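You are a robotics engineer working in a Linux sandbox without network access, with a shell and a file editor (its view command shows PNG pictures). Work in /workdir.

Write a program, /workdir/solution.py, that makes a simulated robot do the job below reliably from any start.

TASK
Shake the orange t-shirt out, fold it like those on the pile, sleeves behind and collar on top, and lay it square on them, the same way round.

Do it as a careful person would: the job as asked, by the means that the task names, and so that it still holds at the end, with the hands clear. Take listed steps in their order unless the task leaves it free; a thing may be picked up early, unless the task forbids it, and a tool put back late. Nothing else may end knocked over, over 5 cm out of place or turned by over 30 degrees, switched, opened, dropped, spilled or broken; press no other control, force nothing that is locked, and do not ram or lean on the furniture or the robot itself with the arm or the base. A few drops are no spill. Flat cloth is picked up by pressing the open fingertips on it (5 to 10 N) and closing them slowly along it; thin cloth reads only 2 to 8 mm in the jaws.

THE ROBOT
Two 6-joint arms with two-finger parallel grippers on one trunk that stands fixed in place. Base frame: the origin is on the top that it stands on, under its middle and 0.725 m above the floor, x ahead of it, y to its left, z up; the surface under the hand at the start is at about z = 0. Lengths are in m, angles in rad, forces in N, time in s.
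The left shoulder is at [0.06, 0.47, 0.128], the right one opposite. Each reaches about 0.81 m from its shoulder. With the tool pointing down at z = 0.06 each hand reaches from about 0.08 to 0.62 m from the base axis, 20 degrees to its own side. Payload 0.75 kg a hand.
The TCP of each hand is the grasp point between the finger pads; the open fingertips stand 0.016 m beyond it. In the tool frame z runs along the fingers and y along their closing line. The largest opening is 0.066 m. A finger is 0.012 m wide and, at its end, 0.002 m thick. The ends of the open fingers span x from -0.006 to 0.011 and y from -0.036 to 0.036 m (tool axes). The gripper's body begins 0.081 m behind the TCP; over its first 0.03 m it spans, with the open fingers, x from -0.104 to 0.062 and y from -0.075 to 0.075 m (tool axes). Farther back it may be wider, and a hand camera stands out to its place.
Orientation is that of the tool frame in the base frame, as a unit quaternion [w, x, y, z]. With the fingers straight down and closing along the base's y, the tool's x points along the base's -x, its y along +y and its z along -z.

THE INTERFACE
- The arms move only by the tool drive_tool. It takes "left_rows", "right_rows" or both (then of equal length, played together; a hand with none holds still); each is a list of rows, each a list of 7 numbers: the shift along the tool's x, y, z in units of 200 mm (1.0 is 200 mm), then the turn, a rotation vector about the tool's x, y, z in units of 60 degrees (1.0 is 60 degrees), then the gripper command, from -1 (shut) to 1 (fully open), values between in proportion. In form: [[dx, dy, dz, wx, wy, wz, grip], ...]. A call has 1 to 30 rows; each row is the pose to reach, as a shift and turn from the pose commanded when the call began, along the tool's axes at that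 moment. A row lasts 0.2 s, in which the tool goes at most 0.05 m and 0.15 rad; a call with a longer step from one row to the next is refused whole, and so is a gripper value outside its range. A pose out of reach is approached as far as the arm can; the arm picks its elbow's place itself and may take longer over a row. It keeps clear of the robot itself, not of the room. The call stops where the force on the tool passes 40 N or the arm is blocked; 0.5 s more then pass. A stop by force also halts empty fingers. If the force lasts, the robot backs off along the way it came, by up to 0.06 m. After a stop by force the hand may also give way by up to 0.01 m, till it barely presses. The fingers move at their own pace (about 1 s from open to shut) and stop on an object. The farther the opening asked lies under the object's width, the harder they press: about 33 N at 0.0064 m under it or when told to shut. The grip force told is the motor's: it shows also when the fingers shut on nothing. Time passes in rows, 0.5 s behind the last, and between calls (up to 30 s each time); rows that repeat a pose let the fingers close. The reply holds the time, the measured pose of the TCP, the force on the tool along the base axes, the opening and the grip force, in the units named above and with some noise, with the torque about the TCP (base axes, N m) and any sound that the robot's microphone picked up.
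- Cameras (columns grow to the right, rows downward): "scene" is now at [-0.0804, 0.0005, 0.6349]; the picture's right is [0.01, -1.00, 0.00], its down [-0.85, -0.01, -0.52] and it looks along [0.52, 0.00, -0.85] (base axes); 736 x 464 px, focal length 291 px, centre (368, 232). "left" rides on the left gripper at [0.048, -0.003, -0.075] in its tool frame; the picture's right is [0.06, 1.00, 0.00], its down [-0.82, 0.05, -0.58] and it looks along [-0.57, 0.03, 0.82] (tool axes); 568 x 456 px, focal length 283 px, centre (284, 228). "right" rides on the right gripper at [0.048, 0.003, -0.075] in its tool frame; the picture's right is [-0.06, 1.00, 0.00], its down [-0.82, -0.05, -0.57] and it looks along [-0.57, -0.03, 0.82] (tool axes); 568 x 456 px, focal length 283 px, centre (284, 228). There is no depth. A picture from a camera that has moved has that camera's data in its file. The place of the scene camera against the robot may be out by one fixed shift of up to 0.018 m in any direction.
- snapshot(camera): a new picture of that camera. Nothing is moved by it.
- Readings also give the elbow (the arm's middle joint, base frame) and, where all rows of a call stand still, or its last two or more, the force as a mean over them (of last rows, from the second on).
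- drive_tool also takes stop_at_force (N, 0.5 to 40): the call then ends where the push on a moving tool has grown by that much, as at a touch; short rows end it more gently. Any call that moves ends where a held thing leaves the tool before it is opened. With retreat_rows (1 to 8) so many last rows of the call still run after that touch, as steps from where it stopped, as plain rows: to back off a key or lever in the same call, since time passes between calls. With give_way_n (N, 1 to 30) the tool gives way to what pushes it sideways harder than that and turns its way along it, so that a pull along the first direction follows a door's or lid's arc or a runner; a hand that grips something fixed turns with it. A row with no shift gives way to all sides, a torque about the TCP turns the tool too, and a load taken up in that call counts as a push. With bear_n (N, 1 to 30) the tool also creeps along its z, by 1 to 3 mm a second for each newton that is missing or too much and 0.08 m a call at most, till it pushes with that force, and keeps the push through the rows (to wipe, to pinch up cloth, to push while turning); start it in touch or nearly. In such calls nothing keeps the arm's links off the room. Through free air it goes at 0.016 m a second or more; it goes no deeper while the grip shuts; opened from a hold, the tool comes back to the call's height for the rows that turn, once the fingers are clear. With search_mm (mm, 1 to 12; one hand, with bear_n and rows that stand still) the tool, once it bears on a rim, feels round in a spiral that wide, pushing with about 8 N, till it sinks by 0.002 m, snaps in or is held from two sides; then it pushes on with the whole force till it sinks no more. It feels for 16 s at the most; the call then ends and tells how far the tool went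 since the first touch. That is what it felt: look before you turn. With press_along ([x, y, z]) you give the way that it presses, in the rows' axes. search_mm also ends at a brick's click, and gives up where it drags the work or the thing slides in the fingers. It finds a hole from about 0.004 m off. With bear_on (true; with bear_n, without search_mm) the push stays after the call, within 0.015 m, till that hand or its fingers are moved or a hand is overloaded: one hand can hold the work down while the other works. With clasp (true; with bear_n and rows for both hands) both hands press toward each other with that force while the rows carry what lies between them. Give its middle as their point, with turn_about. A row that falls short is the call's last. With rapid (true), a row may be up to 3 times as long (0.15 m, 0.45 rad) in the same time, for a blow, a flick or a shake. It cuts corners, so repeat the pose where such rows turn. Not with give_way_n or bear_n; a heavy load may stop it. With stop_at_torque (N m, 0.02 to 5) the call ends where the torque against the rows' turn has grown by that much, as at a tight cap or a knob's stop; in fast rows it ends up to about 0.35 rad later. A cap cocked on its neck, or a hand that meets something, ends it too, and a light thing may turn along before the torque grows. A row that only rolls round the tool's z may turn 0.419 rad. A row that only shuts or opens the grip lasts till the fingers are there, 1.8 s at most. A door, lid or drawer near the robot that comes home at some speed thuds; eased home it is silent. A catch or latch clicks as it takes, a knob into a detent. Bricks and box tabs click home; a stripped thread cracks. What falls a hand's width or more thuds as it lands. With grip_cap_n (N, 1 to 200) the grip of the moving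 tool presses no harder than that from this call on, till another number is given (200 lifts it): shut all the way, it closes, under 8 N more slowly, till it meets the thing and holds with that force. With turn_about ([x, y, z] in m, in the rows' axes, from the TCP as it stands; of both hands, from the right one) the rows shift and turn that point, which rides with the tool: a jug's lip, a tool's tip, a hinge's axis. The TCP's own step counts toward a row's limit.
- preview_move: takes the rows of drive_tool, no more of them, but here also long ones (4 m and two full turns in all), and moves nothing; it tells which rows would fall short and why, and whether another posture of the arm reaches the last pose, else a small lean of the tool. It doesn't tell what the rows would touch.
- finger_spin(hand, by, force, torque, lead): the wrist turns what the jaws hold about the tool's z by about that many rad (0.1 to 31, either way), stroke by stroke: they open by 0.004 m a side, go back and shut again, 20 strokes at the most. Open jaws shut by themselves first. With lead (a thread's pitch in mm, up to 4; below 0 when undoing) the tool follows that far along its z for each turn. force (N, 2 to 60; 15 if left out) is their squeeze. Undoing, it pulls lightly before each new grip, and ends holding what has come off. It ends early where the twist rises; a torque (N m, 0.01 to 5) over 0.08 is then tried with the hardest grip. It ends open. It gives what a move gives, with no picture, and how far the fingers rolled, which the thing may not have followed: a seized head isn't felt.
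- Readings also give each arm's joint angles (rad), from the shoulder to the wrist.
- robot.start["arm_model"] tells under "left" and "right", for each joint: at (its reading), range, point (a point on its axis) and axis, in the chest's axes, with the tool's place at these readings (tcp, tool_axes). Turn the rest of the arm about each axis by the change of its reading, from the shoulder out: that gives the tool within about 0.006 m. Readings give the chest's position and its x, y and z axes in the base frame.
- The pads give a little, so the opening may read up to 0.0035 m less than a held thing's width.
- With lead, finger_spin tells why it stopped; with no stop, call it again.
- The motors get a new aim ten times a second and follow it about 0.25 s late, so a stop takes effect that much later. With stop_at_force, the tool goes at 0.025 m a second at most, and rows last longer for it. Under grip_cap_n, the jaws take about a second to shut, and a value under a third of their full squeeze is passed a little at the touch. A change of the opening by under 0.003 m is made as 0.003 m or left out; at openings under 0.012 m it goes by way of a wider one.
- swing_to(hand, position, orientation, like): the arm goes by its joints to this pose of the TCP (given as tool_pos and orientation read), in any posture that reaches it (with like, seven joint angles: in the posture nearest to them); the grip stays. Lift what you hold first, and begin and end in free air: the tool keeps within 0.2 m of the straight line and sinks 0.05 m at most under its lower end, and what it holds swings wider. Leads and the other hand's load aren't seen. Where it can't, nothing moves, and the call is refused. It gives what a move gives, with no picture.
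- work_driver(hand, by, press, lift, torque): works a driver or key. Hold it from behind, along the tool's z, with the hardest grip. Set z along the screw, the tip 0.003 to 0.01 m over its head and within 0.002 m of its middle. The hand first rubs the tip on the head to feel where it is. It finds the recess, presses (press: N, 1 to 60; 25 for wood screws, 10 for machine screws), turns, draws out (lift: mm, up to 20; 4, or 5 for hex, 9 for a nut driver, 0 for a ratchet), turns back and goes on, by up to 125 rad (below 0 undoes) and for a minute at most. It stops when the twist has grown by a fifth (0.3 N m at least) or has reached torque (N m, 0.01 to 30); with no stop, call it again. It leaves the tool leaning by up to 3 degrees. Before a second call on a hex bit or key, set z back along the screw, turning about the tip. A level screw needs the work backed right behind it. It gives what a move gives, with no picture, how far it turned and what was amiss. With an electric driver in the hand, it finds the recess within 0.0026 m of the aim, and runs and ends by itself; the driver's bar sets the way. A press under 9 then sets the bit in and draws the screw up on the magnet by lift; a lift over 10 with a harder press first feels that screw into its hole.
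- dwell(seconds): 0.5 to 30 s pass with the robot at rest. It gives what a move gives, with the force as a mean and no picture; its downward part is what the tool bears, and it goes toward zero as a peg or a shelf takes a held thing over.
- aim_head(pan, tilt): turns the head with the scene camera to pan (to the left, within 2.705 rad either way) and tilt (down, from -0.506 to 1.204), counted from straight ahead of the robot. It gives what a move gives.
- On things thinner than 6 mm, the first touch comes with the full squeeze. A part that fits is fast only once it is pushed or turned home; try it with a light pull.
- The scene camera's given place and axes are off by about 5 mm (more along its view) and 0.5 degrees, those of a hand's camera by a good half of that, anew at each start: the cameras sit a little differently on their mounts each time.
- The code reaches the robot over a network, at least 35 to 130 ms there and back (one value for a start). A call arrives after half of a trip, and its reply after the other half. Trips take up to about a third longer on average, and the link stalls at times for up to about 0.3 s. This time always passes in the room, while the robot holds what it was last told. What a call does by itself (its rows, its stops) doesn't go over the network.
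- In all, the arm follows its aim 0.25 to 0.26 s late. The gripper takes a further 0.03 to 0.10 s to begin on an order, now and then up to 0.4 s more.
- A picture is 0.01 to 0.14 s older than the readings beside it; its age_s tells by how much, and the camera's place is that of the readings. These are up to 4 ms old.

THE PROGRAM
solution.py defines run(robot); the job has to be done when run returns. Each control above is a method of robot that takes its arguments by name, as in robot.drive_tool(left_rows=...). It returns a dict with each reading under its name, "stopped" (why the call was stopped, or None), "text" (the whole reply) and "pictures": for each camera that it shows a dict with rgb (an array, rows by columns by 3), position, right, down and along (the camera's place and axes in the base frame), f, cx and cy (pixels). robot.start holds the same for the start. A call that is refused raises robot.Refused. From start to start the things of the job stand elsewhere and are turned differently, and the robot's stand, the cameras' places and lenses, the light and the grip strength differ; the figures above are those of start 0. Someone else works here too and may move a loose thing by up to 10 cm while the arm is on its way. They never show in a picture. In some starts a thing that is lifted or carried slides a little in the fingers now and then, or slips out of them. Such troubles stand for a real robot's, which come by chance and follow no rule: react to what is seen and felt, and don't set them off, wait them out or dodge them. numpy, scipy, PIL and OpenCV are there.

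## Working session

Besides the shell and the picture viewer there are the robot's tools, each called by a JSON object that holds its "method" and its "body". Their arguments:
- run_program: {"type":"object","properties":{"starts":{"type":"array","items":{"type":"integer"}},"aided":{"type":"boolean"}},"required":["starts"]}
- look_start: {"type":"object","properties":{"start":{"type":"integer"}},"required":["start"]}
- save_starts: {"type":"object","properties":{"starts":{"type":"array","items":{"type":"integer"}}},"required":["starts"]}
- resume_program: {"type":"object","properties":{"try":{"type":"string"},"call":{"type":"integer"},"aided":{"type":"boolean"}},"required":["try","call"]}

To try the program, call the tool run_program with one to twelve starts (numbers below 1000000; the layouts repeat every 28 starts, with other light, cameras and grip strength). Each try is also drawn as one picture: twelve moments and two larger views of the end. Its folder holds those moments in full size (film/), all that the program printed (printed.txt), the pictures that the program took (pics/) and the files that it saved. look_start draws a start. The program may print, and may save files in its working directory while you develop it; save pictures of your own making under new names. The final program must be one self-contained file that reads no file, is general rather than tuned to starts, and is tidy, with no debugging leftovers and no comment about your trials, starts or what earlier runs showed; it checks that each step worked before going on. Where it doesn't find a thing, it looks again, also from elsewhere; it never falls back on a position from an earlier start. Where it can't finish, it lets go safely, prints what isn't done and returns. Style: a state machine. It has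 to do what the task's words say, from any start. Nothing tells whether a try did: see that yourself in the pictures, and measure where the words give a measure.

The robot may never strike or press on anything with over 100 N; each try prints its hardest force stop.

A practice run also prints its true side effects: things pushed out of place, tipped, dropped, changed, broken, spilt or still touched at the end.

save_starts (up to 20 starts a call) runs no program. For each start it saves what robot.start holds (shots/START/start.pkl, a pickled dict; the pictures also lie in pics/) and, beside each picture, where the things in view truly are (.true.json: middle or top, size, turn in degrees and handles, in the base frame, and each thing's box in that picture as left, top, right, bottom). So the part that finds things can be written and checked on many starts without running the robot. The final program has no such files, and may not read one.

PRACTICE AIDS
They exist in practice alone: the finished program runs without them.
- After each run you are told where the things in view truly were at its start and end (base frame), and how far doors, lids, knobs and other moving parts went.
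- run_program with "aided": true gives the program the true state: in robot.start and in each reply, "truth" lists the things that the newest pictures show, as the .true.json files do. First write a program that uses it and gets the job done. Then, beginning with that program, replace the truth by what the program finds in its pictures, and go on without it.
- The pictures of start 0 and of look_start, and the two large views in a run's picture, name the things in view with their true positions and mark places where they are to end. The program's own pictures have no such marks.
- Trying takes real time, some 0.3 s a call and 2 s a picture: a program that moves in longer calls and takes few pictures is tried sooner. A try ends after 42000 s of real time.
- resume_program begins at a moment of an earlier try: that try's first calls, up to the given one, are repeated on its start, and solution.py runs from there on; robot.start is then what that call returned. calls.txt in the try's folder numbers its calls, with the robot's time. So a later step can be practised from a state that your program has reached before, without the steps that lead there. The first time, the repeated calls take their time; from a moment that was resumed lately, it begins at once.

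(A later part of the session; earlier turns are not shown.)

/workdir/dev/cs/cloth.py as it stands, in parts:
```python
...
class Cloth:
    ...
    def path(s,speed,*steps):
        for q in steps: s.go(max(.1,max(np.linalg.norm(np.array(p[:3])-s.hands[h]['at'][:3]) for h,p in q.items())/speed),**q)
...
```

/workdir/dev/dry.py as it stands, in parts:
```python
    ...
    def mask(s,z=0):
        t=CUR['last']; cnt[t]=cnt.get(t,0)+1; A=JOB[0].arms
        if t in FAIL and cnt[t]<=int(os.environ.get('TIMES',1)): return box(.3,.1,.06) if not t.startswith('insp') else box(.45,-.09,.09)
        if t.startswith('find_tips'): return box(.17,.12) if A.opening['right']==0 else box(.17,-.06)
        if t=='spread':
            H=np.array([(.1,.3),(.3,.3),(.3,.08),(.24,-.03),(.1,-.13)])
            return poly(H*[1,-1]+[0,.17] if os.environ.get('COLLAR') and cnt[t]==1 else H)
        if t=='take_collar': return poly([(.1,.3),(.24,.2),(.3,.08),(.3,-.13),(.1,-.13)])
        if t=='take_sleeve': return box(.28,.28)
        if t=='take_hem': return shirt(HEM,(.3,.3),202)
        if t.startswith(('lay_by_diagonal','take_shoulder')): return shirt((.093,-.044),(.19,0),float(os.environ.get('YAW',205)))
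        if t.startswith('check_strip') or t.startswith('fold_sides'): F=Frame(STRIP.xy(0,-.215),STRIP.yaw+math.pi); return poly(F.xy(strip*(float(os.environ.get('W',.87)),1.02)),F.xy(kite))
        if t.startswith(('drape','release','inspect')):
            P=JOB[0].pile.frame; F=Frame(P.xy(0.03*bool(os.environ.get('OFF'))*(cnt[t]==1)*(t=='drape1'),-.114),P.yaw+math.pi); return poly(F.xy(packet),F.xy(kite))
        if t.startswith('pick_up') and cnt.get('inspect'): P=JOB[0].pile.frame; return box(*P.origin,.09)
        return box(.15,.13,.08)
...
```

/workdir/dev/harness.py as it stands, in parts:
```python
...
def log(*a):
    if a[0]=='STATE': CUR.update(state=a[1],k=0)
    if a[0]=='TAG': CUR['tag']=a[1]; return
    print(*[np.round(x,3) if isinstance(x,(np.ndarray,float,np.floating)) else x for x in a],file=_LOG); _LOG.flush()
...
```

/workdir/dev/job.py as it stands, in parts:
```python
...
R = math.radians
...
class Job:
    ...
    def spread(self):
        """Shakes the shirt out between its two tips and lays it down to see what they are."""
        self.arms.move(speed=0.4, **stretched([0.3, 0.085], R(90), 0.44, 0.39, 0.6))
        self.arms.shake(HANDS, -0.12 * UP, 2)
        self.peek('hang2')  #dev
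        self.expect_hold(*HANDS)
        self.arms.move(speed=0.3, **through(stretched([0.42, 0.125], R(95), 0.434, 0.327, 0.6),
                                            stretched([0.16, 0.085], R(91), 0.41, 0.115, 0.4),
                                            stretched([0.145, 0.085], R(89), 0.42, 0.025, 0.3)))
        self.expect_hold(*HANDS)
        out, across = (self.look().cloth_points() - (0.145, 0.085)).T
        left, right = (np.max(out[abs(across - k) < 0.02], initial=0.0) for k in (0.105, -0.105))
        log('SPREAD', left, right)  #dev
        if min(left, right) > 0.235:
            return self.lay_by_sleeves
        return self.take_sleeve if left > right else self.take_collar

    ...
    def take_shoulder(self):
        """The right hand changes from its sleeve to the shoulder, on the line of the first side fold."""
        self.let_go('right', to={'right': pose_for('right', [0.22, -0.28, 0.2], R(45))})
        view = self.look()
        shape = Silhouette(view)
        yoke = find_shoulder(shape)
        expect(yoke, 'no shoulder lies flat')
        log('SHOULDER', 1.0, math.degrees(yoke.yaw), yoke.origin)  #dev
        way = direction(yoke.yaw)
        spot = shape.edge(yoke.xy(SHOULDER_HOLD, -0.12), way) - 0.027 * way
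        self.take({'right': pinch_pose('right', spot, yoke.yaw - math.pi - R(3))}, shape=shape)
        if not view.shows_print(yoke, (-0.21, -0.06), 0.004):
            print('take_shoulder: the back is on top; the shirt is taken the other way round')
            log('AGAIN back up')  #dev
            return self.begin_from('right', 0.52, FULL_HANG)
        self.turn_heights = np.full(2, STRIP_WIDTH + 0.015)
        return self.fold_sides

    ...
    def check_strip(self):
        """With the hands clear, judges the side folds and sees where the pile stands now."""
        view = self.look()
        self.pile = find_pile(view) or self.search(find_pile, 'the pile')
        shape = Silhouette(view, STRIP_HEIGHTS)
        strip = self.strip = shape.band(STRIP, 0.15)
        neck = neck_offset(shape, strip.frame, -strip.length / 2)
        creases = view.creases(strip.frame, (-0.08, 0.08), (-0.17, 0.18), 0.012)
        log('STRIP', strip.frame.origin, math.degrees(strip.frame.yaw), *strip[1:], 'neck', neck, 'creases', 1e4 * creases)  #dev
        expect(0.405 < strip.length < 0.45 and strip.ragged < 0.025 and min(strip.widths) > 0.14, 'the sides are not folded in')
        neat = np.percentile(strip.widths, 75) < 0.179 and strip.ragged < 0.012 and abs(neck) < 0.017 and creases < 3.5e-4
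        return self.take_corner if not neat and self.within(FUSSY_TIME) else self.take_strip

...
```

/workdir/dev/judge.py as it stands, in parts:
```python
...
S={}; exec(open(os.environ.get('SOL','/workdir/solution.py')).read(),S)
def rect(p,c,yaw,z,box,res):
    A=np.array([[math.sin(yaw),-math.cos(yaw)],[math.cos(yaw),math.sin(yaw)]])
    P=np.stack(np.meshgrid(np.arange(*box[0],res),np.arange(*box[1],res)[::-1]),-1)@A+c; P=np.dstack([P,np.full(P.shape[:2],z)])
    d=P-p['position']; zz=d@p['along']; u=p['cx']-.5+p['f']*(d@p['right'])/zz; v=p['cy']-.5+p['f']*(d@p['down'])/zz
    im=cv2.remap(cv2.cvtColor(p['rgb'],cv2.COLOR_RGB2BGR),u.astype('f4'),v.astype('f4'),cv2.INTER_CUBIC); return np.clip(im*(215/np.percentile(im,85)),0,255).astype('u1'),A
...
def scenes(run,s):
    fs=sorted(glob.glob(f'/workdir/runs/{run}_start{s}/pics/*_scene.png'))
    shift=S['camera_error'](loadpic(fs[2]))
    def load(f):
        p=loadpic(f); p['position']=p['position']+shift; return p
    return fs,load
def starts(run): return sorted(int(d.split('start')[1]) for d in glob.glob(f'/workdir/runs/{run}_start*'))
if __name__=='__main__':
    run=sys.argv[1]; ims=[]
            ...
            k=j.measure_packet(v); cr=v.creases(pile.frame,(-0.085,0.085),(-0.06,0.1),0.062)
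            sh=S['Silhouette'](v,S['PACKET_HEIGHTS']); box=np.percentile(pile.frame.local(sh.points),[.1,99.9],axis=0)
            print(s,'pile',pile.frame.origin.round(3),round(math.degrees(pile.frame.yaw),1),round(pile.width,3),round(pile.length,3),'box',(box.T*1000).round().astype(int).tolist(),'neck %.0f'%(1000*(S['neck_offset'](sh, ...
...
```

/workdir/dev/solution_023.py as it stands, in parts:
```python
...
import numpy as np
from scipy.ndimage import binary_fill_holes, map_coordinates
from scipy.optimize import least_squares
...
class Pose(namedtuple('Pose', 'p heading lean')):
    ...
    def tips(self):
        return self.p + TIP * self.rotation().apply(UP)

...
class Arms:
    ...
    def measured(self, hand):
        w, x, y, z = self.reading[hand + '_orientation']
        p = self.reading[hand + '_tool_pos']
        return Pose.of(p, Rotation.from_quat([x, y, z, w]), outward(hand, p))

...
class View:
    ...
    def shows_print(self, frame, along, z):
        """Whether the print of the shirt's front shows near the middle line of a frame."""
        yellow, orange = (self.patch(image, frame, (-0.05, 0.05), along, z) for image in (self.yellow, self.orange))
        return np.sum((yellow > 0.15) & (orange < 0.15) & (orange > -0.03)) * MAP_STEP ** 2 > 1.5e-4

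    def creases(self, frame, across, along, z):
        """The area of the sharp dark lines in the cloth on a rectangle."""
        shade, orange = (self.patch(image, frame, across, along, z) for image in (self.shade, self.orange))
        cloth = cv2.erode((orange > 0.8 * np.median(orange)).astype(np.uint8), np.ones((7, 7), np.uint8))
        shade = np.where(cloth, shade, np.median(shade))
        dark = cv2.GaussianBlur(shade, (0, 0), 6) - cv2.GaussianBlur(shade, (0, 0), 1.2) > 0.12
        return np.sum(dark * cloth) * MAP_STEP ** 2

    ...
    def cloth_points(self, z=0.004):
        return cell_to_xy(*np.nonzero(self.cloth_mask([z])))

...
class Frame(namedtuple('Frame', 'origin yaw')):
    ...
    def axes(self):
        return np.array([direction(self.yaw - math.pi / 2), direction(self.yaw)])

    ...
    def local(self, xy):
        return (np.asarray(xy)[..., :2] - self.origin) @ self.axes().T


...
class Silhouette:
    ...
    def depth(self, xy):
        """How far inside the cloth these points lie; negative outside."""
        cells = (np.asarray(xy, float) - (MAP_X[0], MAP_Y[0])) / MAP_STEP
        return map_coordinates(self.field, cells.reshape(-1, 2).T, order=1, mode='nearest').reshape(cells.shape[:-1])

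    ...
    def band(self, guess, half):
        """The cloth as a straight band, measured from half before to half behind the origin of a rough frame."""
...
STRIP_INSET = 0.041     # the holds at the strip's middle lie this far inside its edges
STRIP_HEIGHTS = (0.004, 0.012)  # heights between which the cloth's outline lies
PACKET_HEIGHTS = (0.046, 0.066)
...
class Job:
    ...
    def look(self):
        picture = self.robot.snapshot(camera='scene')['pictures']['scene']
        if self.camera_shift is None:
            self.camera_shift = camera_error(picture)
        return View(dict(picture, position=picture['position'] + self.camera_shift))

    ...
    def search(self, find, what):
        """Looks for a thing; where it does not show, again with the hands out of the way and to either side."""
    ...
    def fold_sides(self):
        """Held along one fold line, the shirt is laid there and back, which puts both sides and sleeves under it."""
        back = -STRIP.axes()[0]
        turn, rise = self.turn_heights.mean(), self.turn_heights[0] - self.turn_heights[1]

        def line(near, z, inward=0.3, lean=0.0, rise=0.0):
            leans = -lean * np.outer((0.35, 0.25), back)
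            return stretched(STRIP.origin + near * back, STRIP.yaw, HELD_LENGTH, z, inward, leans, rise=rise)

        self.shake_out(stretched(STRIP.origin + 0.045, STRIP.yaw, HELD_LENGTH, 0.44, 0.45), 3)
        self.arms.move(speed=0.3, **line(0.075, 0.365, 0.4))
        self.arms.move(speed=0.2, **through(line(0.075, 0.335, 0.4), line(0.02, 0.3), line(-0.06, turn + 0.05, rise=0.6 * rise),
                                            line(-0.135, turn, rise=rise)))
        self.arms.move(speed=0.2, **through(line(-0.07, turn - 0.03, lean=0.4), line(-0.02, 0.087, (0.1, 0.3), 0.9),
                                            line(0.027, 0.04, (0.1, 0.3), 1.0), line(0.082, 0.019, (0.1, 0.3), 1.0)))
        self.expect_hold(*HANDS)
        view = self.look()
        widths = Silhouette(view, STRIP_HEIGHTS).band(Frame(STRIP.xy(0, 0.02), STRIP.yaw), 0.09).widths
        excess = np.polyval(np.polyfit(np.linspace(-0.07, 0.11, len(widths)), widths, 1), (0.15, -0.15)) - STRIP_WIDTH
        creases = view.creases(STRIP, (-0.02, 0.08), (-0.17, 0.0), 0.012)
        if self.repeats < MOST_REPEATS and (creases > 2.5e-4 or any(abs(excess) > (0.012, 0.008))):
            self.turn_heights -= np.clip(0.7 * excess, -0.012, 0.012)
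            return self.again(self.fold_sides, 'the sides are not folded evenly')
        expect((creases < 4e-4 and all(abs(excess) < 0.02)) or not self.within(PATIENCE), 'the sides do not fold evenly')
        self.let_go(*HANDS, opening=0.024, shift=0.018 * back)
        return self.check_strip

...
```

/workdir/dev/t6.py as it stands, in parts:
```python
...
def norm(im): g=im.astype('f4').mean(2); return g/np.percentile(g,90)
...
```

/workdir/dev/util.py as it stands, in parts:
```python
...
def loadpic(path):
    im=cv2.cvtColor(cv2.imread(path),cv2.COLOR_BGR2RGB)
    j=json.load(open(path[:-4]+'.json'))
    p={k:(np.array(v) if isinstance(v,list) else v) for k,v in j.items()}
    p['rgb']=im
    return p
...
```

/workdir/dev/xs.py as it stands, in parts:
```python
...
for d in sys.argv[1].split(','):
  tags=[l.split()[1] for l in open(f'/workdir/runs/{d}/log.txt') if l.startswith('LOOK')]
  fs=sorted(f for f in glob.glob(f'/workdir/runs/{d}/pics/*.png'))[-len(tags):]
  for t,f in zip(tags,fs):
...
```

View /workdir/dev/o.png

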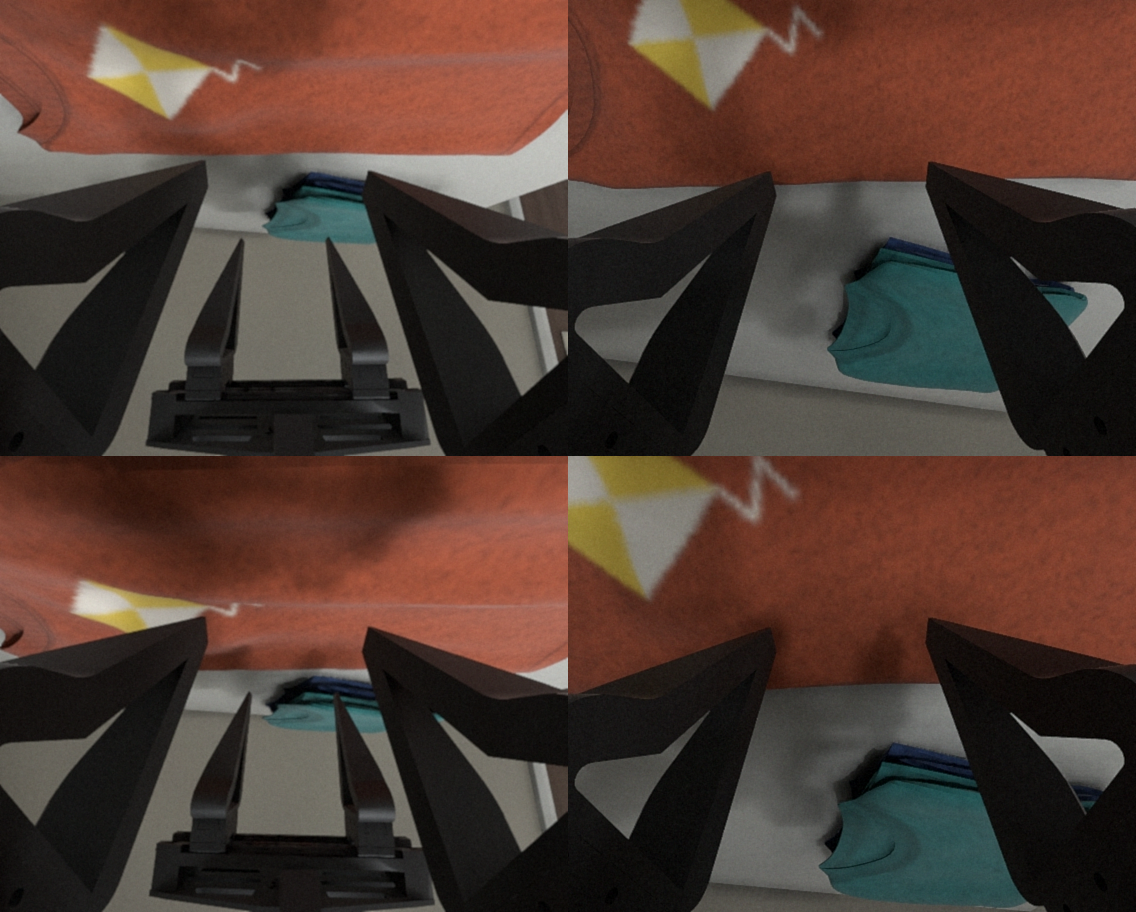

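```bash
cd /workdir/dev; cat > y1.py <<'EOF'
import pickle,sys,glob,re,os,numpy as np,cv2,math
os.environ['SOL']='/workdir/dev/solution_023.py'
from judge import *
from scipy.spatial.transform import Rotation
from scipy.optimize import least_squares
def snaps(d):
    rec=pickle.load(open(f'/workdir/runs/{d}/rec.pkl','rb')); R=[r[3] for r in rec if r[0]=='snapshot']
    tags=[l.split()[1] for l in open(f'/workdir/runs/{d}/log.txt') if l.startswith('LOOK')]
    fs=sorted(glob.glob(f'/workdir/runs/{d}/pics/*.png'))[-len(tags):]
    cam=np.array(eval(re.sub(r'(?<=[\d.])\s+',',',re.search(r'CAM (\[.*?\])',open(f'/workdir/runs/{d}/log.txt').read())[1])))
    out={}
    for t,f,r in zip(tags,fs,R):
        p=loadpic(f)
        if 'scene' in f: p['position']=p['position']+cam
        out[t]=(p,r)
    return out
def pose(r,h): return np.array(r[h+'_tool_pos']),Rotation.from_quat(np.roll(r[h+'_orientation'],-1))
def fit(picture,tips,shape,radius=.3):
    r, g, b = cv2.split(cv2.GaussianBlur(picture['rgb'].astype(np.float32), (0, 0), 1.2))
    cloth = cv2.morphologyEx(((r - g) / (r + g + b + 20) > 0.15).astype(np.uint8), cv2.MORPH_OPEN, np.ones((5, 5)))
    cloth=S['binary_fill_holes'](cloth).astype('u1')
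    table = (g > 0.5 * np.percentile(g, 97)) & (cloth == 0)
    outline = cloth - cv2.erode(cloth, np.ones((3, 3)))
    v, u = np.nonzero(outline * cv2.dilate(table.astype(np.uint8), np.ones((9, 9))))
    rays = picture['along'] + (np.outer(u + 0.5 - picture['cx'], picture['right']) + np.outer(v + 0.5 - picture['cy'], picture['down'])) / picture['f']
    def hits(q):
        turn = Rotation.from_rotvec(q[3:])
        eye, ways = tips + q[:3] + turn.apply(picture['position'] - tips), turn.apply(rays)
        return eye[:2] + ways[:, :2] * (0.008 - eye[2]) / np.minimum(ways[:, 2:], -0.01)
    rays = rays[(np.linalg.norm(hits(np.zeros(6)) - tips[:2], axis=1) < radius) & (abs(shape.depth(hits(np.zeros(6)))) < 0.04)]
    likely = np.array([0.012, 0.012, 0.006, 0.06, 0.06, 0.06]); q=np.zeros(6)
    for blur in (0.008, 0.002):
        q = least_squares(lambda q: np.append(np.arcsinh(shape.depth(hits(q)) / blur) * math.sqrt(40 / len(rays)), q / likely), q, x_scale=likely, max_nfev=30).x
    return q,len(rays),np.mean(abs(shape.depth(hits(q))) < 0.003)
if __name__=='__main__':
  for d in sys.argv[1:]:
    D=snaps(d); shape=S['Silhouette'](S['View'](D['check_strip'][0]),S['STRIP_HEIGHTS']); F=shape.band(S['STRIP'],.15).frame
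    for t in ('high','low','pinched'):
        for h in('left','right'):
            p,r=D[t+h[0]]; P,Rm=pose(r,h); tips=P+Rm.apply([0,0,.016])
            s=f'{t} {h} read {np.round(1e3*np.append(F.local(tips),tips[2]),1)}'
            if t!='pinched':
                try: q,n,k=fit(p,tips,shape); s+=f' err {np.round(1e3*np.append(F.axes()@q[:2],q[2]),1)} {np.round(np.degrees(np.append(F.axes()@q[3:5],q[5])),1)} {n} {k:.2f}'
                except Exception as e: s+=str(e)
            if h=='left':
                for hh in('left','right'):
                    P,Rm=pose(r,hh); w=r[hh+'_width']/2
                    s+=f' | {hh} {S["project"](p,P+Rm.apply([[0,-w,.016],[0,w,.016]])).round().tolist()}'
            print(s)
EOF
python y1.py 026_start117
```

```text
Traceback (most recent call last):
  File "/workdir/dev/y1.py", line 40, in <module>
    p,r=D[t+h[0]]; P,Rm=pose(r,h); tips=P+Rm.apply([0,0,.016])
                        ~~~~^^^^^
  File "/workdir/dev/y1.py", line 17, in pose
    def pose(r,h): return np.array(r[h+'_tool_pos']),Rotation.from_quat(np.roll(r[h+'_orientation'],-1))
                                   ~^^^^^^^^^^^^^^^
KeyError: 'left_tool_pos'
```

```bash
cd /workdir/dev; python - <<'EOF'
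import pickle
rec=pickle.load(open('/workdir/runs/026_start117/rec.pkl','rb'))
print([ (r[1],list(r[3])) for r in rec if r[0]=='snapshot'][3])
s=open('y1.py').read()
s=s.replace("R=[r[3] for r in rec if r[0]=='snapshot']","R=[]; cur={}\n    for r in rec:\n        cur={**cur,**r[3]}\n        if r[0]=='snapshot': R.append(cur)")
open('y1.py','w').write(s)
EOF
python y1.py 026_start117; grep -E "^  #(1[89]|2[0-9]) t" ../runs/026_start117/log.txt
```

```text
({'camera': 'left'}, ['stopped', 'taken', 'truth'])
high left read [-49.2   9.4 112.1] err [ -0.5 -22.3   7.5] [ 2.2  4.4 -2.9] 639 0.86 | left [[203.0, 184.0], [359.0, 192.0]] | right [[217.0, 237.0], [300.0, 237.0]]
high right read [ 42.7  -1.5 108.1] err [-1.4  1.1 -0.8] [0.7 0.5 0.1] 454 1.00
low left read [-47.    6.7  54.5] err [40.7  8.9  0.6] [ 0.5 10.2  3.9] 455 0.28 | left [[202.0, 186.0], [359.0, 194.0]] | right [[225.0, 232.0], [309.0, 235.0]]
low right read [42.3  1.8 49.3] err [-1.6  2.  -0.2] [ 0.7  0.2 -0.7] 43 1.00
pinched left read [-40.5   3.8  12.6] | left [[272.0, 188.0], [290.0, 189.0]] | right [[274.0, 224.0], [283.0, 225.0]]
pinched right read [42.4  4.8  4.6]
  #18 t=127.9 (137s) n=2 | l [0.174, 0.024, 0.067] F[1.0, -2.0, 4.7] w0.0562 | r [0.258, -0.028, 0.065] F[1.2, 1.9, 2.9] w0.0559 
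  #21 t=128.8 (139s) n=1 | l [0.173, 0.023, 0.034] F[0.5, -1.0, 3.6] w0.0562 | r [0.258, -0.028, 0.029] F[1.6, 1.2, 2.6] w0.0559 
  #22 t=132.2 (171s) n=9 bear_n | l [0.178, 0.019, 0.024] F[1.2, 1.8, 0.2] w0.0133 | r [0.26, -0.026, 0.02] F[1.5, 4.0, 2.8] w0.0129 stopped in row 8 (right hand): the held thing left the tool; the commanded pose is now the measured one
  #23 t=137.8 (230s) n=1 | l [0.178, 0.019, 0.025] F[0.1, -3.8, 0.3] w0.0063 | r [0.26, -0.025, 0.021] F[-1.4, -2.3, 0.8] w0.0063 
  #26 t=139.7 (252s) n=6 | l [0.174, 0.026, 0.291] F[0.0, 0.2, -5.4] w0.0059 | r [0.262, -0.033, 0.305] F[-6.1, -12.2, -8.8] w0.0059 
  #29 t=141.7 (269s) n=6 | l [0.327, -0.113, 0.296] F[-5.9, 14.7, -6.5] w0.0059 | r [0.403, -0.198, 0.306] F[-12.1, -9.2, -10.5] w0.0059 
```

```bash
cd /workdir/runs; for s in 112 113 114 115 116 117 118 119 120 121 122 123; do echo "$s: $(grep -E '^(STATE|TROUBLE|AGAIN back)' 023_start$s/log.txt | sed -E 's/STATE //; s/find_tips/t/; s/lay_by_sleeves/LS/; s/lay_by_diagonal/LD/; s/take_sleeve/slv/; s/take_collar/COLLAR/; s/take_hem/hem/; s/take_shoulder/sho/; s/fold_sides/F/; s/check_strip/cs/; s/take_strip/ts/; s/TROUBLE.*/!/; s/AGAIN back up/BACK/; s/survey|pick_up//' | tr '\n' ' ')"; done; cd ../dev; COLS=8 RES=.0037 python tg.py 023 'spread' flat
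```

```text
112:   t t spread slv LS hem LD sho F F cs ts drape inspect 
113:   t t spread slv LS hem LD sho F cs ts drape ! recover t t t spread slv LS hem LD sho BACK t t spread LS hem LD sho F F cs ts drape ! recover t t t spread slv LS hem LD sho F F F cs ts drape inspect 
114:   t t spread slv LS hem LD sho F cs ts drape inspect 
115:   t t spread slv LS hem LD sho F F F cs take_corner t t spread slv LS hem LD LD sho ! recover t t t spread slv LS hem LD sho F cs ts drape drape drape inspect 
116:   t t spread slv LS hem LD sho F cs ts drape inspect 
117:   t t spread slv LS hem LD sho F F cs ts drape inspect 
118:   t t spread slv LS hem LD sho F cs ts drape inspect ! recover  t t spread slv LS hem ! recover t t t spread slv LS hem LD LD sho BACK t t spread COLLAR t t spread slv LS hem LD sho BACK t t spread slv LS hem LD sho BACK t t spread COLLAR t t spread slv LS hem LD sho BACK ! give_up 
119:   t t spread slv LS hem LD sho F cs ts drape drape drape ! recover t t t spread slv LS hem LD sho F cs ts drape drape inspect 
120:   t t spread slv LS hem LD sho F F F cs take_corner t t spread slv LS hem LD LD sho BACK t t spread slv LS hem LD sho F F cs ts drape drape drape ! recover t t t spread slv LS hem LD sho F F cs ts drape inspect 
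121:   t t spread slv LS hem ! recover t t t spread COLLAR t t spread slv LS hem LD LD sho F cs ts drape inspect 
122:   t t spread slv LS hem LD sho F cs ts drape drape ! recover t t t spread slv LS hem ! recover t t t spread slv LS hem LD sho F F cs ts drape ! recover t t t spread slv LS hem LD LD sho F F cs ts drape drape inspect 
123:   t t spread slv LS hem ! recover t t t spread slv LS hem LD sho F cs ts drape drape drape ! recover t t t spread slv LS hem LD sho F F cs ts drape drape inspect 
```

View /workdir/dev/o.png

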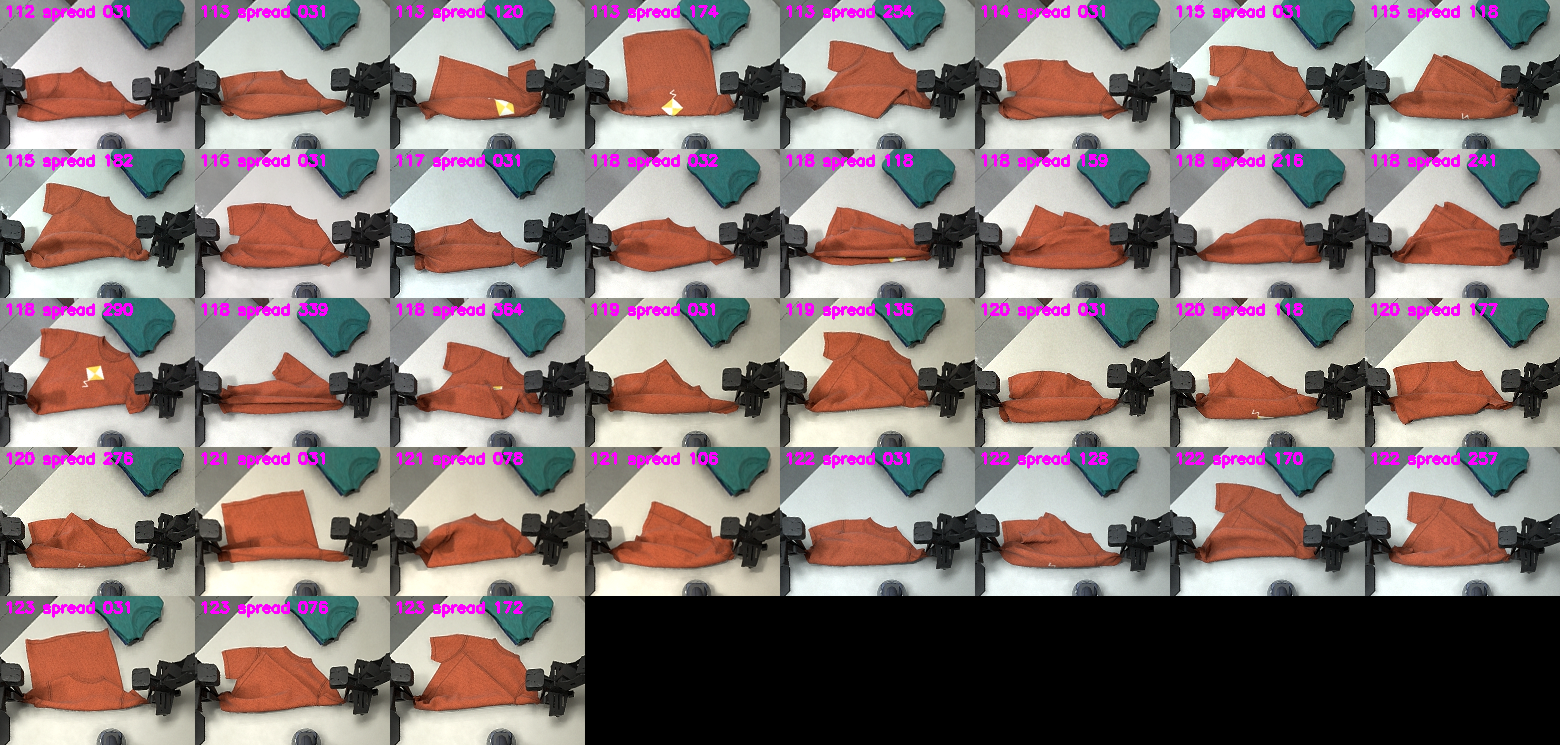

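```bash
cd /workdir/dev; cat > y2.py <<'EOF'
import pickle,os
os.environ['SOL']='/workdir/dev/solution_023.py'
from judge import *
run=sys.argv[1]; what=sys.argv[2]
for s in starts(run):
    fs,load=scenes(run,s); pile=None
    for t,f in pickle.load(open(f'/workdir/runs/{run}_start{s}/tags.pkl','rb')):
        if 'scene' not in f: continue
        n=os.path.basename(f)[:3]
        if what=='packet' and t in('survey','check_strip'): pile=S['find_pile'](S['View'](load(f))) or pile
        if what=='spread' and t=='spread':
            v=S['View'](load(f)); out,ac=(v.cloth_points()-(.145,.085)).T
            print(s,n,'widths',[int(np.sum(abs(out-k)<.005)*4e-6/.01*1000) for k in(.16,.19,.22,.25)],'area>.15 %.0f'%(np.sum(out>.15)*4e-2),'area %.0f'%(len(out)*4e-2),'l/r',[int(1e3*np.max(out[abs(ac-k)<.02],initial=0)) for k in(.105,-.105)],'print',v.shows_print(S['Frame'](np.array([.145,.085]),0.),(0,.25),.004))
        if what=='fold' and t in('fold_sides','check_strip'):
            v=S['View'](load(f)); F=S['STRIP']
            print(s,n,t,*['%.1f'%(1e4*v.creases(F,a,b,.012)) for a,b in(((-.02,.08),(-.17,0)),((0,.1),(-.21,-.09)),((.0,.1),(-.2,-.12)),((.02,.11),(-.22,-.1)))])
        if what=='packet' and t in('drape','inspect'):
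            v=S['View'](load(f)); sh=S['Silhouette'](v,S['PACKET_HEIGHTS']); T,Ss=pile.frame.local(sh.points).T
            rows=[]
            for k in(-.07,-.04,-.01,.02,.05,.08):
                m=abs(Ss-k)<.003; rows.append((int(1e3*T[m].min()),int(1e3*T[m].max())) if m.any() else None)
            l,r=np.percentile(T,[.1,99.9]); near=np.percentile(Ss,.1)
            print(s,n,t[:5],rows,'nearfill %.2f'%(np.sum(Ss<.0)*4e-6/((r-l)*-near)),'cr %.1f %.1f'%(1e4*v.creases(pile.frame,(-.085,.085),(-.06,.1),.062),1e4*v.creases(pile.frame,(-.085,.095),(-.1,.01),.062)))
EOF
python y2.py 023 spread; python y2.py 023 fold; python y2.py 023 packet
```

```text
112 031 widths [3, 0, 0, 0] area>.15 1 area 601 l/r [135, 95] print False
113 031 widths [0, 0, 0, 0] area>.15 0 area 564 l/r [139, 107] print False
113 120 widths [251, 36, 0, 0] area>.15 71 area 718 l/r [194, 163] print False
113 174 widths [324, 322, 255, 316] area>.15 439 area 1039 l/r [285, 289] print True
113 254 widths [284, 246, 144, 63] area>.15 216 area 770 l/r [253, 211] print False
114 031 widths [251, 0, 0, 0] area>.15 78 area 744 l/r [184, 137] print False
115 031 widths [305, 248, 144, 0] area>.15 204 area 883 l/r [235, 175] print False
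115 118 widths [175, 76, 0, 0] area>.15 64 area 724 l/r [181, 153] print False
115 182 widths [292, 266, 191, 154] area>.15 278 area 898 l/r [277, 205] print False
116 031 widths [268, 229, 0, 0] area>.15 126 area 789 l/r [205, 149] print False
117 031 widths [0, 0, 0, 0] area>.15 0 area 593 l/r [125, 84] print False
118 032 widths [0, 0, 0, 0] area>.15 0 area 602 l/r [141, 103] print False
118 118 widths [151, 11, 0, 0] area>.15 44 area 616 l/r [188, 133] print False
118 159 widths [174, 23, 0, 0] area>.15 45 area 715 l/r [196, 149] print False
118 216 widths [0, 0, 0, 0] area>.15 0 area 531 l/r [97, 145] print False
118 241 widths [177, 91, 0, 0] area>.15 71 area 673 l/r [173, 157] print False
118 290 widths [327, 326, 218, 240] area>.15 370 area 966 l/r [291, 227] print True
118 339 widths [94, 33, 0, 0] area>.15 33 area 579 l/r [91, 149] print False
118 364 widths [251, 204, 99, 0] area>.15 163 area 779 l/r [241, 188] print False
119 031 widths [45, 0, 0, 0] area>.15 10 area 546 l/r [145, 81] print False
119 136 widths [297, 290, 203, 218] area>.15 320 area 934 l/r [279, 227] print False
120 031 widths [0, 0, 0, 0] area>.15 0 area 614 l/r [135, 99] print False
120 118 widths [55, 0, 0, 0] area>.15 13 area 613 l/r [182, 84] print False
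120 177 widths [192, 0, 0, 0] area>.15 37 area 705 l/r [167, 139] print False
120 276 widths [13, 0, 0, 0] area>.15 3 area 642 l/r [143, 105] print False
121 031 widths [322, 316, 144, 1] area>.15 230 area 822 l/r [223, 198] print False
121 078 widths [3, 0, 0, 0] area>.15 1 area 562 l/r [131, 139] print False
121 106 widths [135, 50, 0, 0] area>.15 48 area 669 l/r [181, 137] print False
122 031 widths [0, 0, 0, 0] area>.15 0 area 583 l/r [137, 111] print False
122 128 widths [19, 0, 0, 0] area>.15 4 area 604 l/r [147, 87] print False
122 170 widths [285, 268, 194, 170] area>.15 280 area 853 l/r [271, 219] print False
122 257 widths [264, 240, 107, 0] area>.15 174 area 815 l/r [233, 167] print False
123 031 widths [329, 327, 256, 231] area>.15 361 area 964 l/r [261, 229] print False
123 076 widths [327, 267, 1, 0] area>.15 183 area 824 l/r [215, 175] print False
123 172 widths [304, 309, 207, 211] area>.15 302 area 906 l/r [263, 217] print False
112 073 fold_sides 0.0 1.8 1.0 1.0
112 080 fold_sides 0.0 0.5 0.5 1.9
112 082 check_strip 0.0 1.6 0.6 1.8
113 073 fold_sides 1.3 2.4 1.2 1.8
113 075 check_strip 1.3 2.1 1.5 3.1
113 206 fold_sides 0.8 2.1 1.2 2.5
113 212 fold_sides 1.2 2.0 1.1 1.5
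113 214 check_strip 0.6 1.3 0.7 1.9
113 289 fold_sides 0.2 6.3 5.2 5.6
113 295 fold_sides 0.6 5.0 3.8 4.7
113 301 fold_sides 0.6 2.0 0.4 2.3
113 303 check_strip 0.0 1.0 0.2 1.5
114 073 fold_sides 0.0 0.5 0.0 0.8
114 075 check_strip 0.1 0.1 0.0 0.9
115 076 fold_sides 7.2 9.3 8.9 8.8
115 083 fold_sides 6.6 7.7 6.8 6.7
115 090 fold_sides 3.2 4.2 3.0 3.2
115 092 check_strip 2.2 2.7 2.4 1.6
115 219 fold_sides 0.2 3.4 1.0 3.5
115 221 check_strip 0.0 2.7 1.0 2.9
116 073 fold_sides 0.1 2.4 1.2 3.0
116 075 check_strip 0.0 1.7 1.0 2.8
117 073 fold_sides 0.8 6.2 5.0 5.8
117 080 fold_sides 1.0 5.9 3.6 5.6
117 082 check_strip 1.0 5.3 4.4 5.9
118 074 fold_sides 0.3 0.9 0.6 1.4
118 076 check_strip 0.1 1.8 0.9 2.7
119 073 fold_sides 0.0 0.7 0.1 1.8
119 075 check_strip 0.1 0.9 0.1 1.7
119 174 fold_sides 0.0 2.6 1.6 3.4
119 176 check_strip 0.0 2.6 1.6 3.5
120 076 fold_sides 3.2 4.0 1.6 3.2
120 083 fold_sides 1.6 1.0 0.8 1.2
120 090 fold_sides 2.8 3.0 1.9 1.4
120 092 check_strip 3.8 3.4 1.0 2.5
120 214 fold_sides 1.1 0.2 0.2 0.2
120 220 fold_sides 0.8 0.4 0.2 0.6
120 222 check_strip 0.1 1.0 0.3 1.2
120 311 fold_sides 0.6 1.5 0.5 0.8
120 317 fold_sides 0.7 1.2 0.2 1.2
120 319 check_strip 0.2 1.0 0.3 1.7
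121 153 fold_sides 0.0 0.4 0.0 1.2
121 155 check_strip 0.0 0.8 0.0 1.6
122 073 fold_sides 1.8 5.6 4.2 5.6
122 075 check_strip 1.8 6.0 4.7 5.4
122 209 fold_sides 0.0 2.7 1.1 1.5
122 215 fold_sides 0.3 0.2 0.1 0.0
122 217 check_strip 0.4 0.4 0.2 0.0
122 299 fold_sides 0.0 6.2 5.9 4.8
122 305 fold_sides 0.3 5.5 4.4 5.1
122 307 check_strip 0.2 5.2 4.4 4.7
123 115 fold_sides 0.0 0.8 0.0 0.4
123 117 check_strip 0.0 1.0 0.0 2.1
123 209 fold_sides 0.0 1.5 0.8 1.7
123 215 fold_sides 0.0 1.1 0.0 1.2
123 217 check_strip 0.0 0.9 0.3 1.4
112 094 drape [(-104, 87), (-96, 94), (-87, 93), (-83, 90), (-82, 86), (-82, 90)] nearfill 0.91 cr 27.1 4.0
112 096 inspe [(-94, 96), (-89, 99), (-83, 97), (-80, 97), (-82, 94), (-86, 93)] nearfill 0.92 cr 1.4 1.8
113 087 drape [(-122, 100), (-119, 104), (-111, 98), (-103, 84), (-95, 84), (-85, 69)] nearfill 0.89 cr 20.0 4.8
113 225 drape [(-125, 90), (-118, 103), (-109, 105), (-102, 78), (-97, 81), (-83, 68)] nearfill 0.89 cr 19.2 5.5
113 313 drape [(-95, 88), (-107, 92), (-103, 91), (-99, 78), (-95, 86), (-83, 66)] nearfill 0.92 cr 25.3 6.7
113 315 inspe [(-93, 88), (-107, 92), (-104, 93), (-99, 91), (-95, 89), (-85, 85)] nearfill 0.92 cr 0.6 0.2
114 087 drape [(-97, 100), (-98, 106), (-93, 101), (-89, 93), (-89, 84), (-84, 50)] nearfill 0.92 cr 27.9 3.6
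114 090 inspe [(-92, 103), (-100, 109), (-93, 106), (-89, 97), (-92, 88), (-89, 82)] nearfill 0.92 cr 1.1 0.8
115 231 drape [(-94, 96), (-92, 96), (-99, 94), (-98, 89), (-92, 84), (-84, 82)] nearfill 0.90 cr 27.2 6.8
115 238 drape [(-102, 88), (-99, 89), (-103, 94), (-101, 88), (-96, 84), (-92, 71)] nearfill 0.90 cr 23.7 7.0
115 245 drape [(-101, 89), (-96, 93), (-96, 99), (-94, 92), (-84, 84), (-85, 40)] nearfill 0.89 cr 21.2 6.2
115 247 inspe [(-96, 89), (-94, 92), (-95, 101), (-94, 96), (-85, 92), (-88, 82)] nearfill 0.88 cr 2.5 2.3
116 087 drape [(-84, 95), (-91, 101), (-100, 99), (-99, 93), (-97, 87), (-90, 83)] nearfill 0.88 cr 23.0 4.4
116 089 inspe [(-84, 92), (-92, 99), (-100, 99), (-99, 98), (-99, 94), (-90, 94)] nearfill 0.89 cr 1.3 3.2
117 094 drape [(-100, 87), (-93, 112), (-87, 106), (-81, 75), (-76, 85), (-78, 61)] nearfill 0.82 cr 20.5 13.3
117 096 inspe [(-98, 79), (-90, 114), (-85, 109), (-80, 101), (-76, 97), (-79, 94)] nearfill 0.80 cr 3.7 8.4
118 088 drape [(-87, 88), (-89, 101), (-85, 108), (-81, 106), (-72, 96), (-67, 58)] nearfill 0.86 cr 17.6 9.4
118 090 inspe [(-86, 88), (-90, 101), (-88, 108), (-82, 109), (-77, 106), (-73, 97)] nearfill 0.86 cr 0.8 8.6
119 088 drape [(-92, 111), (-101, 106), (-98, 104), (-94, 74), (-93, 87), (-81, 49)] nearfill 0.89 cr 24.3 7.0
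119 096 drape [(-116, 104), (-112, 100), (-110, 96), (-106, 64), (-102, 75), (-95, 49)] nearfill 0.90 cr 24.8 10.8
119 104 drape [(-113, 105), (-112, 106), (-110, 100), (-106, 63), (-102, 75), (-97, 38)] nearfill 0.91 cr 22.2 8.9
119 187 drape [(-74, 102), (-87, 100), (-89, 97), (-86, 66), (-82, 80), (-67, 61)] nearfill 0.89 cr 19.8 10.9
119 194 drape [(-99, 93), (-101, 92), (-100, 87), (-100, 62), (-96, 73), (-92, 50)] nearfill 0.92 cr 20.5 6.8
119 196 inspe [(-98, 93), (-101, 95), (-100, 92), (-100, 83), (-98, 77), (-92, 72)] nearfill 0.91 cr 1.0 3.4
120 233 drape [(-81, 100), (-87, 108), (-86, 104), (-83, 100), (-83, 86), (-74, 91)] nearfill 0.89 cr 26.8 4.5
120 240 drape [(-85, 113), (-92, 113), (-89, 109), (-84, 106), (-76, 82), (-68, 84)] nearfill 0.91 cr 25.6 7.2
120 247 drape [(-91, 113), (-101, 113), (-100, 109), (-89, 104), (-77, 82), (-68, 86)] nearfill 0.90 cr 25.0 5.4
120 329 drape [(-78, 98), (-75, 99), (-79, 97), (-77, 91), (-78, 82), (-70, 76)] nearfill 0.93 cr 26.9 6.7
120 331 inspe [(-78, 99), (-75, 101), (-79, 98), (-79, 93), (-80, 86), (-74, 79)] nearfill 0.92 cr 3.8 4.0
121 166 drape [(-75, 103), (-82, 105), (-81, 106), (-77, 108), (-70, 94), (-70, 91)] nearfill 0.92 cr 21.3 7.2
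121 168 inspe [(-75, 100), (-80, 105), (-81, 108), (-77, 109), (-69, 109), (-70, 106)] nearfill 0.91 cr 1.2 6.2
122 087 drape [(-122, 92), (-113, 99), (-105, 92), (-96, 61), (-91, 71), (-80, 42)] nearfill 0.86 cr 18.5 9.8
122 095 drape [(-113, 104), (-105, 115), (-98, 109), (-84, 75), (-72, 86), (-65, 59)] nearfill 0.87 cr 20.4 6.7
122 228 drape [(-126, 93), (-121, 97), (-110, 97), (-103, 62), (-95, 74), (-82, 46)] nearfill 0.85 cr 20.1 9.4
122 317 drape [(-118, 82), (-111, 89), (-101, 88), (-95, 53), (-86, -4), (-75, 37)] nearfill 0.88 cr 13.1 6.0
122 324 drape [(-112, 93), (-107, 97), (-97, 94), (-86, 64), (-74, 6), (-64, 50)] nearfill 0.90 cr 12.9 6.9
122 326 inspe [(-112, 93), (-108, 96), (-99, 94), (-88, 94), (-76, 97), (-67, 102)] nearfill 0.87 cr 0.5 1.9
123 128 drape [(-93, 97), (-83, 98), (-97, 99), (-98, 56), (-98, 68), (-91, 42)] nearfill 0.85 cr 17.5 12.3
123 135 drape [(-99, 93), (-104, 96), (-106, 94), (-107, 52), (-102, 64), (-95, 40)] nearfill 0.86 cr 18.0 12.6
123 142 drape [(-107, 95), (-103, 97), (-106, 94), (-107, 46), (-105, 58), (-98, 34)] nearfill 0.88 cr 17.4 13.2
123 228 drape [(-116, 90), (-109, 93), (-100, 91), (-98, 65), (-98, 78), (-89, 51)] nearfill 0.91 cr 19.5 7.6
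123 235 drape [(-117, 88), (-110, 91), (-103, 90), (-94, 70), (-90, 83), (-85, 67)] nearfill 0.91 cr 21.6 7.2
123 237 inspe [(-116, 90), (-109, 93), (-101, 93), (-96, 93), (-90, 92), (-87, 89)] nearfill 0.90 cr 0.2 1.2
```

```bash
cd /workdir; ls; ls dev; wc -l dev/head.py dev/lib.py dev/see.py dev/fitting.py dev/job.py; cat dev/final.sh dev/build.sh dev/xb.sh
```

```text
dev
pics
runs
shots
solution.py
start0
base0.py
build.sh
cal.py
carve.py
cs
cs2.py
div.py
dry.py
e1.py
e2.py
e3.py
e4.py
e5.py
e6.py
e7.py
endm.py
fake.py
final.sh
fitting.py
fitting_013.py
fitting_018.py
fitting_019.py
fitting_020.py
fitting_021.py
fitting_023.py
fr.py
hang.py
harness.py
head.py
ids.py
job.py
job_015.py
job_016.py
job_017.py
job_018.py
job_019.py
job_020.py
job_021.py
job_023.py
judge.py
kin.py
lag.py
lib.py
lib_013.py
lib_015.py
lib_016.py
lib_018.py
lib_019.py
lib_020.py
lib_021.py
lib_023.py
log.txt
m1.py
m2.py
m3.py
m4.py
m5.py
m6.py
mont.py
o.png
o1.png
o2.png
ov.py
pw.py
rel.py
replay.py
see.py
see_018.py
see_019.py
see_020.py
see_021.py
see_023.py
sh.py
sheet.py
sheet0.png
sheet1.png
sho.py
solution_023.py
syn.py
t1.py
t10.py
t11.py
t12.py
t13.py
t14.py
t15.py
t2.py
t3.py
t4.py
t5.py
t6.py
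t7.py
t8.py
t9.py
tg.py
util.py
variants.py
x1.py
x2.py
xb.sh
xdry.py
xs.py
y1.py
y2.py
yk.pkl
yk.py
yk2.py
yk3.py
    7 dev/head.py
  347 dev/lib.py
   73 dev/see.py
  103 dev/fitting.py
  492 dev/job.py
 1022 total
cd /workdir/dev; cat head.py lib.py see.py fitting.py job.py | grep -v '#dev$' | python3 -c "
import sys,re; s=sys.stdin.read(); s=re.sub(r'\n{4,}','\n\n\n',s); open('../solution.py','w').write(s)"
cd /workdir/dev; cat lib.py see.py fitting.py harness.py ids.py variants.py job.py > ../solution.py
# xb.sh experiment.py 'PLAN=...'
cd /workdir/dev; (cat head.py lib.py see.py fitting.py harness.py ids.py variants.py job.py $1; echo; echo "$2") > ../solution.py
```

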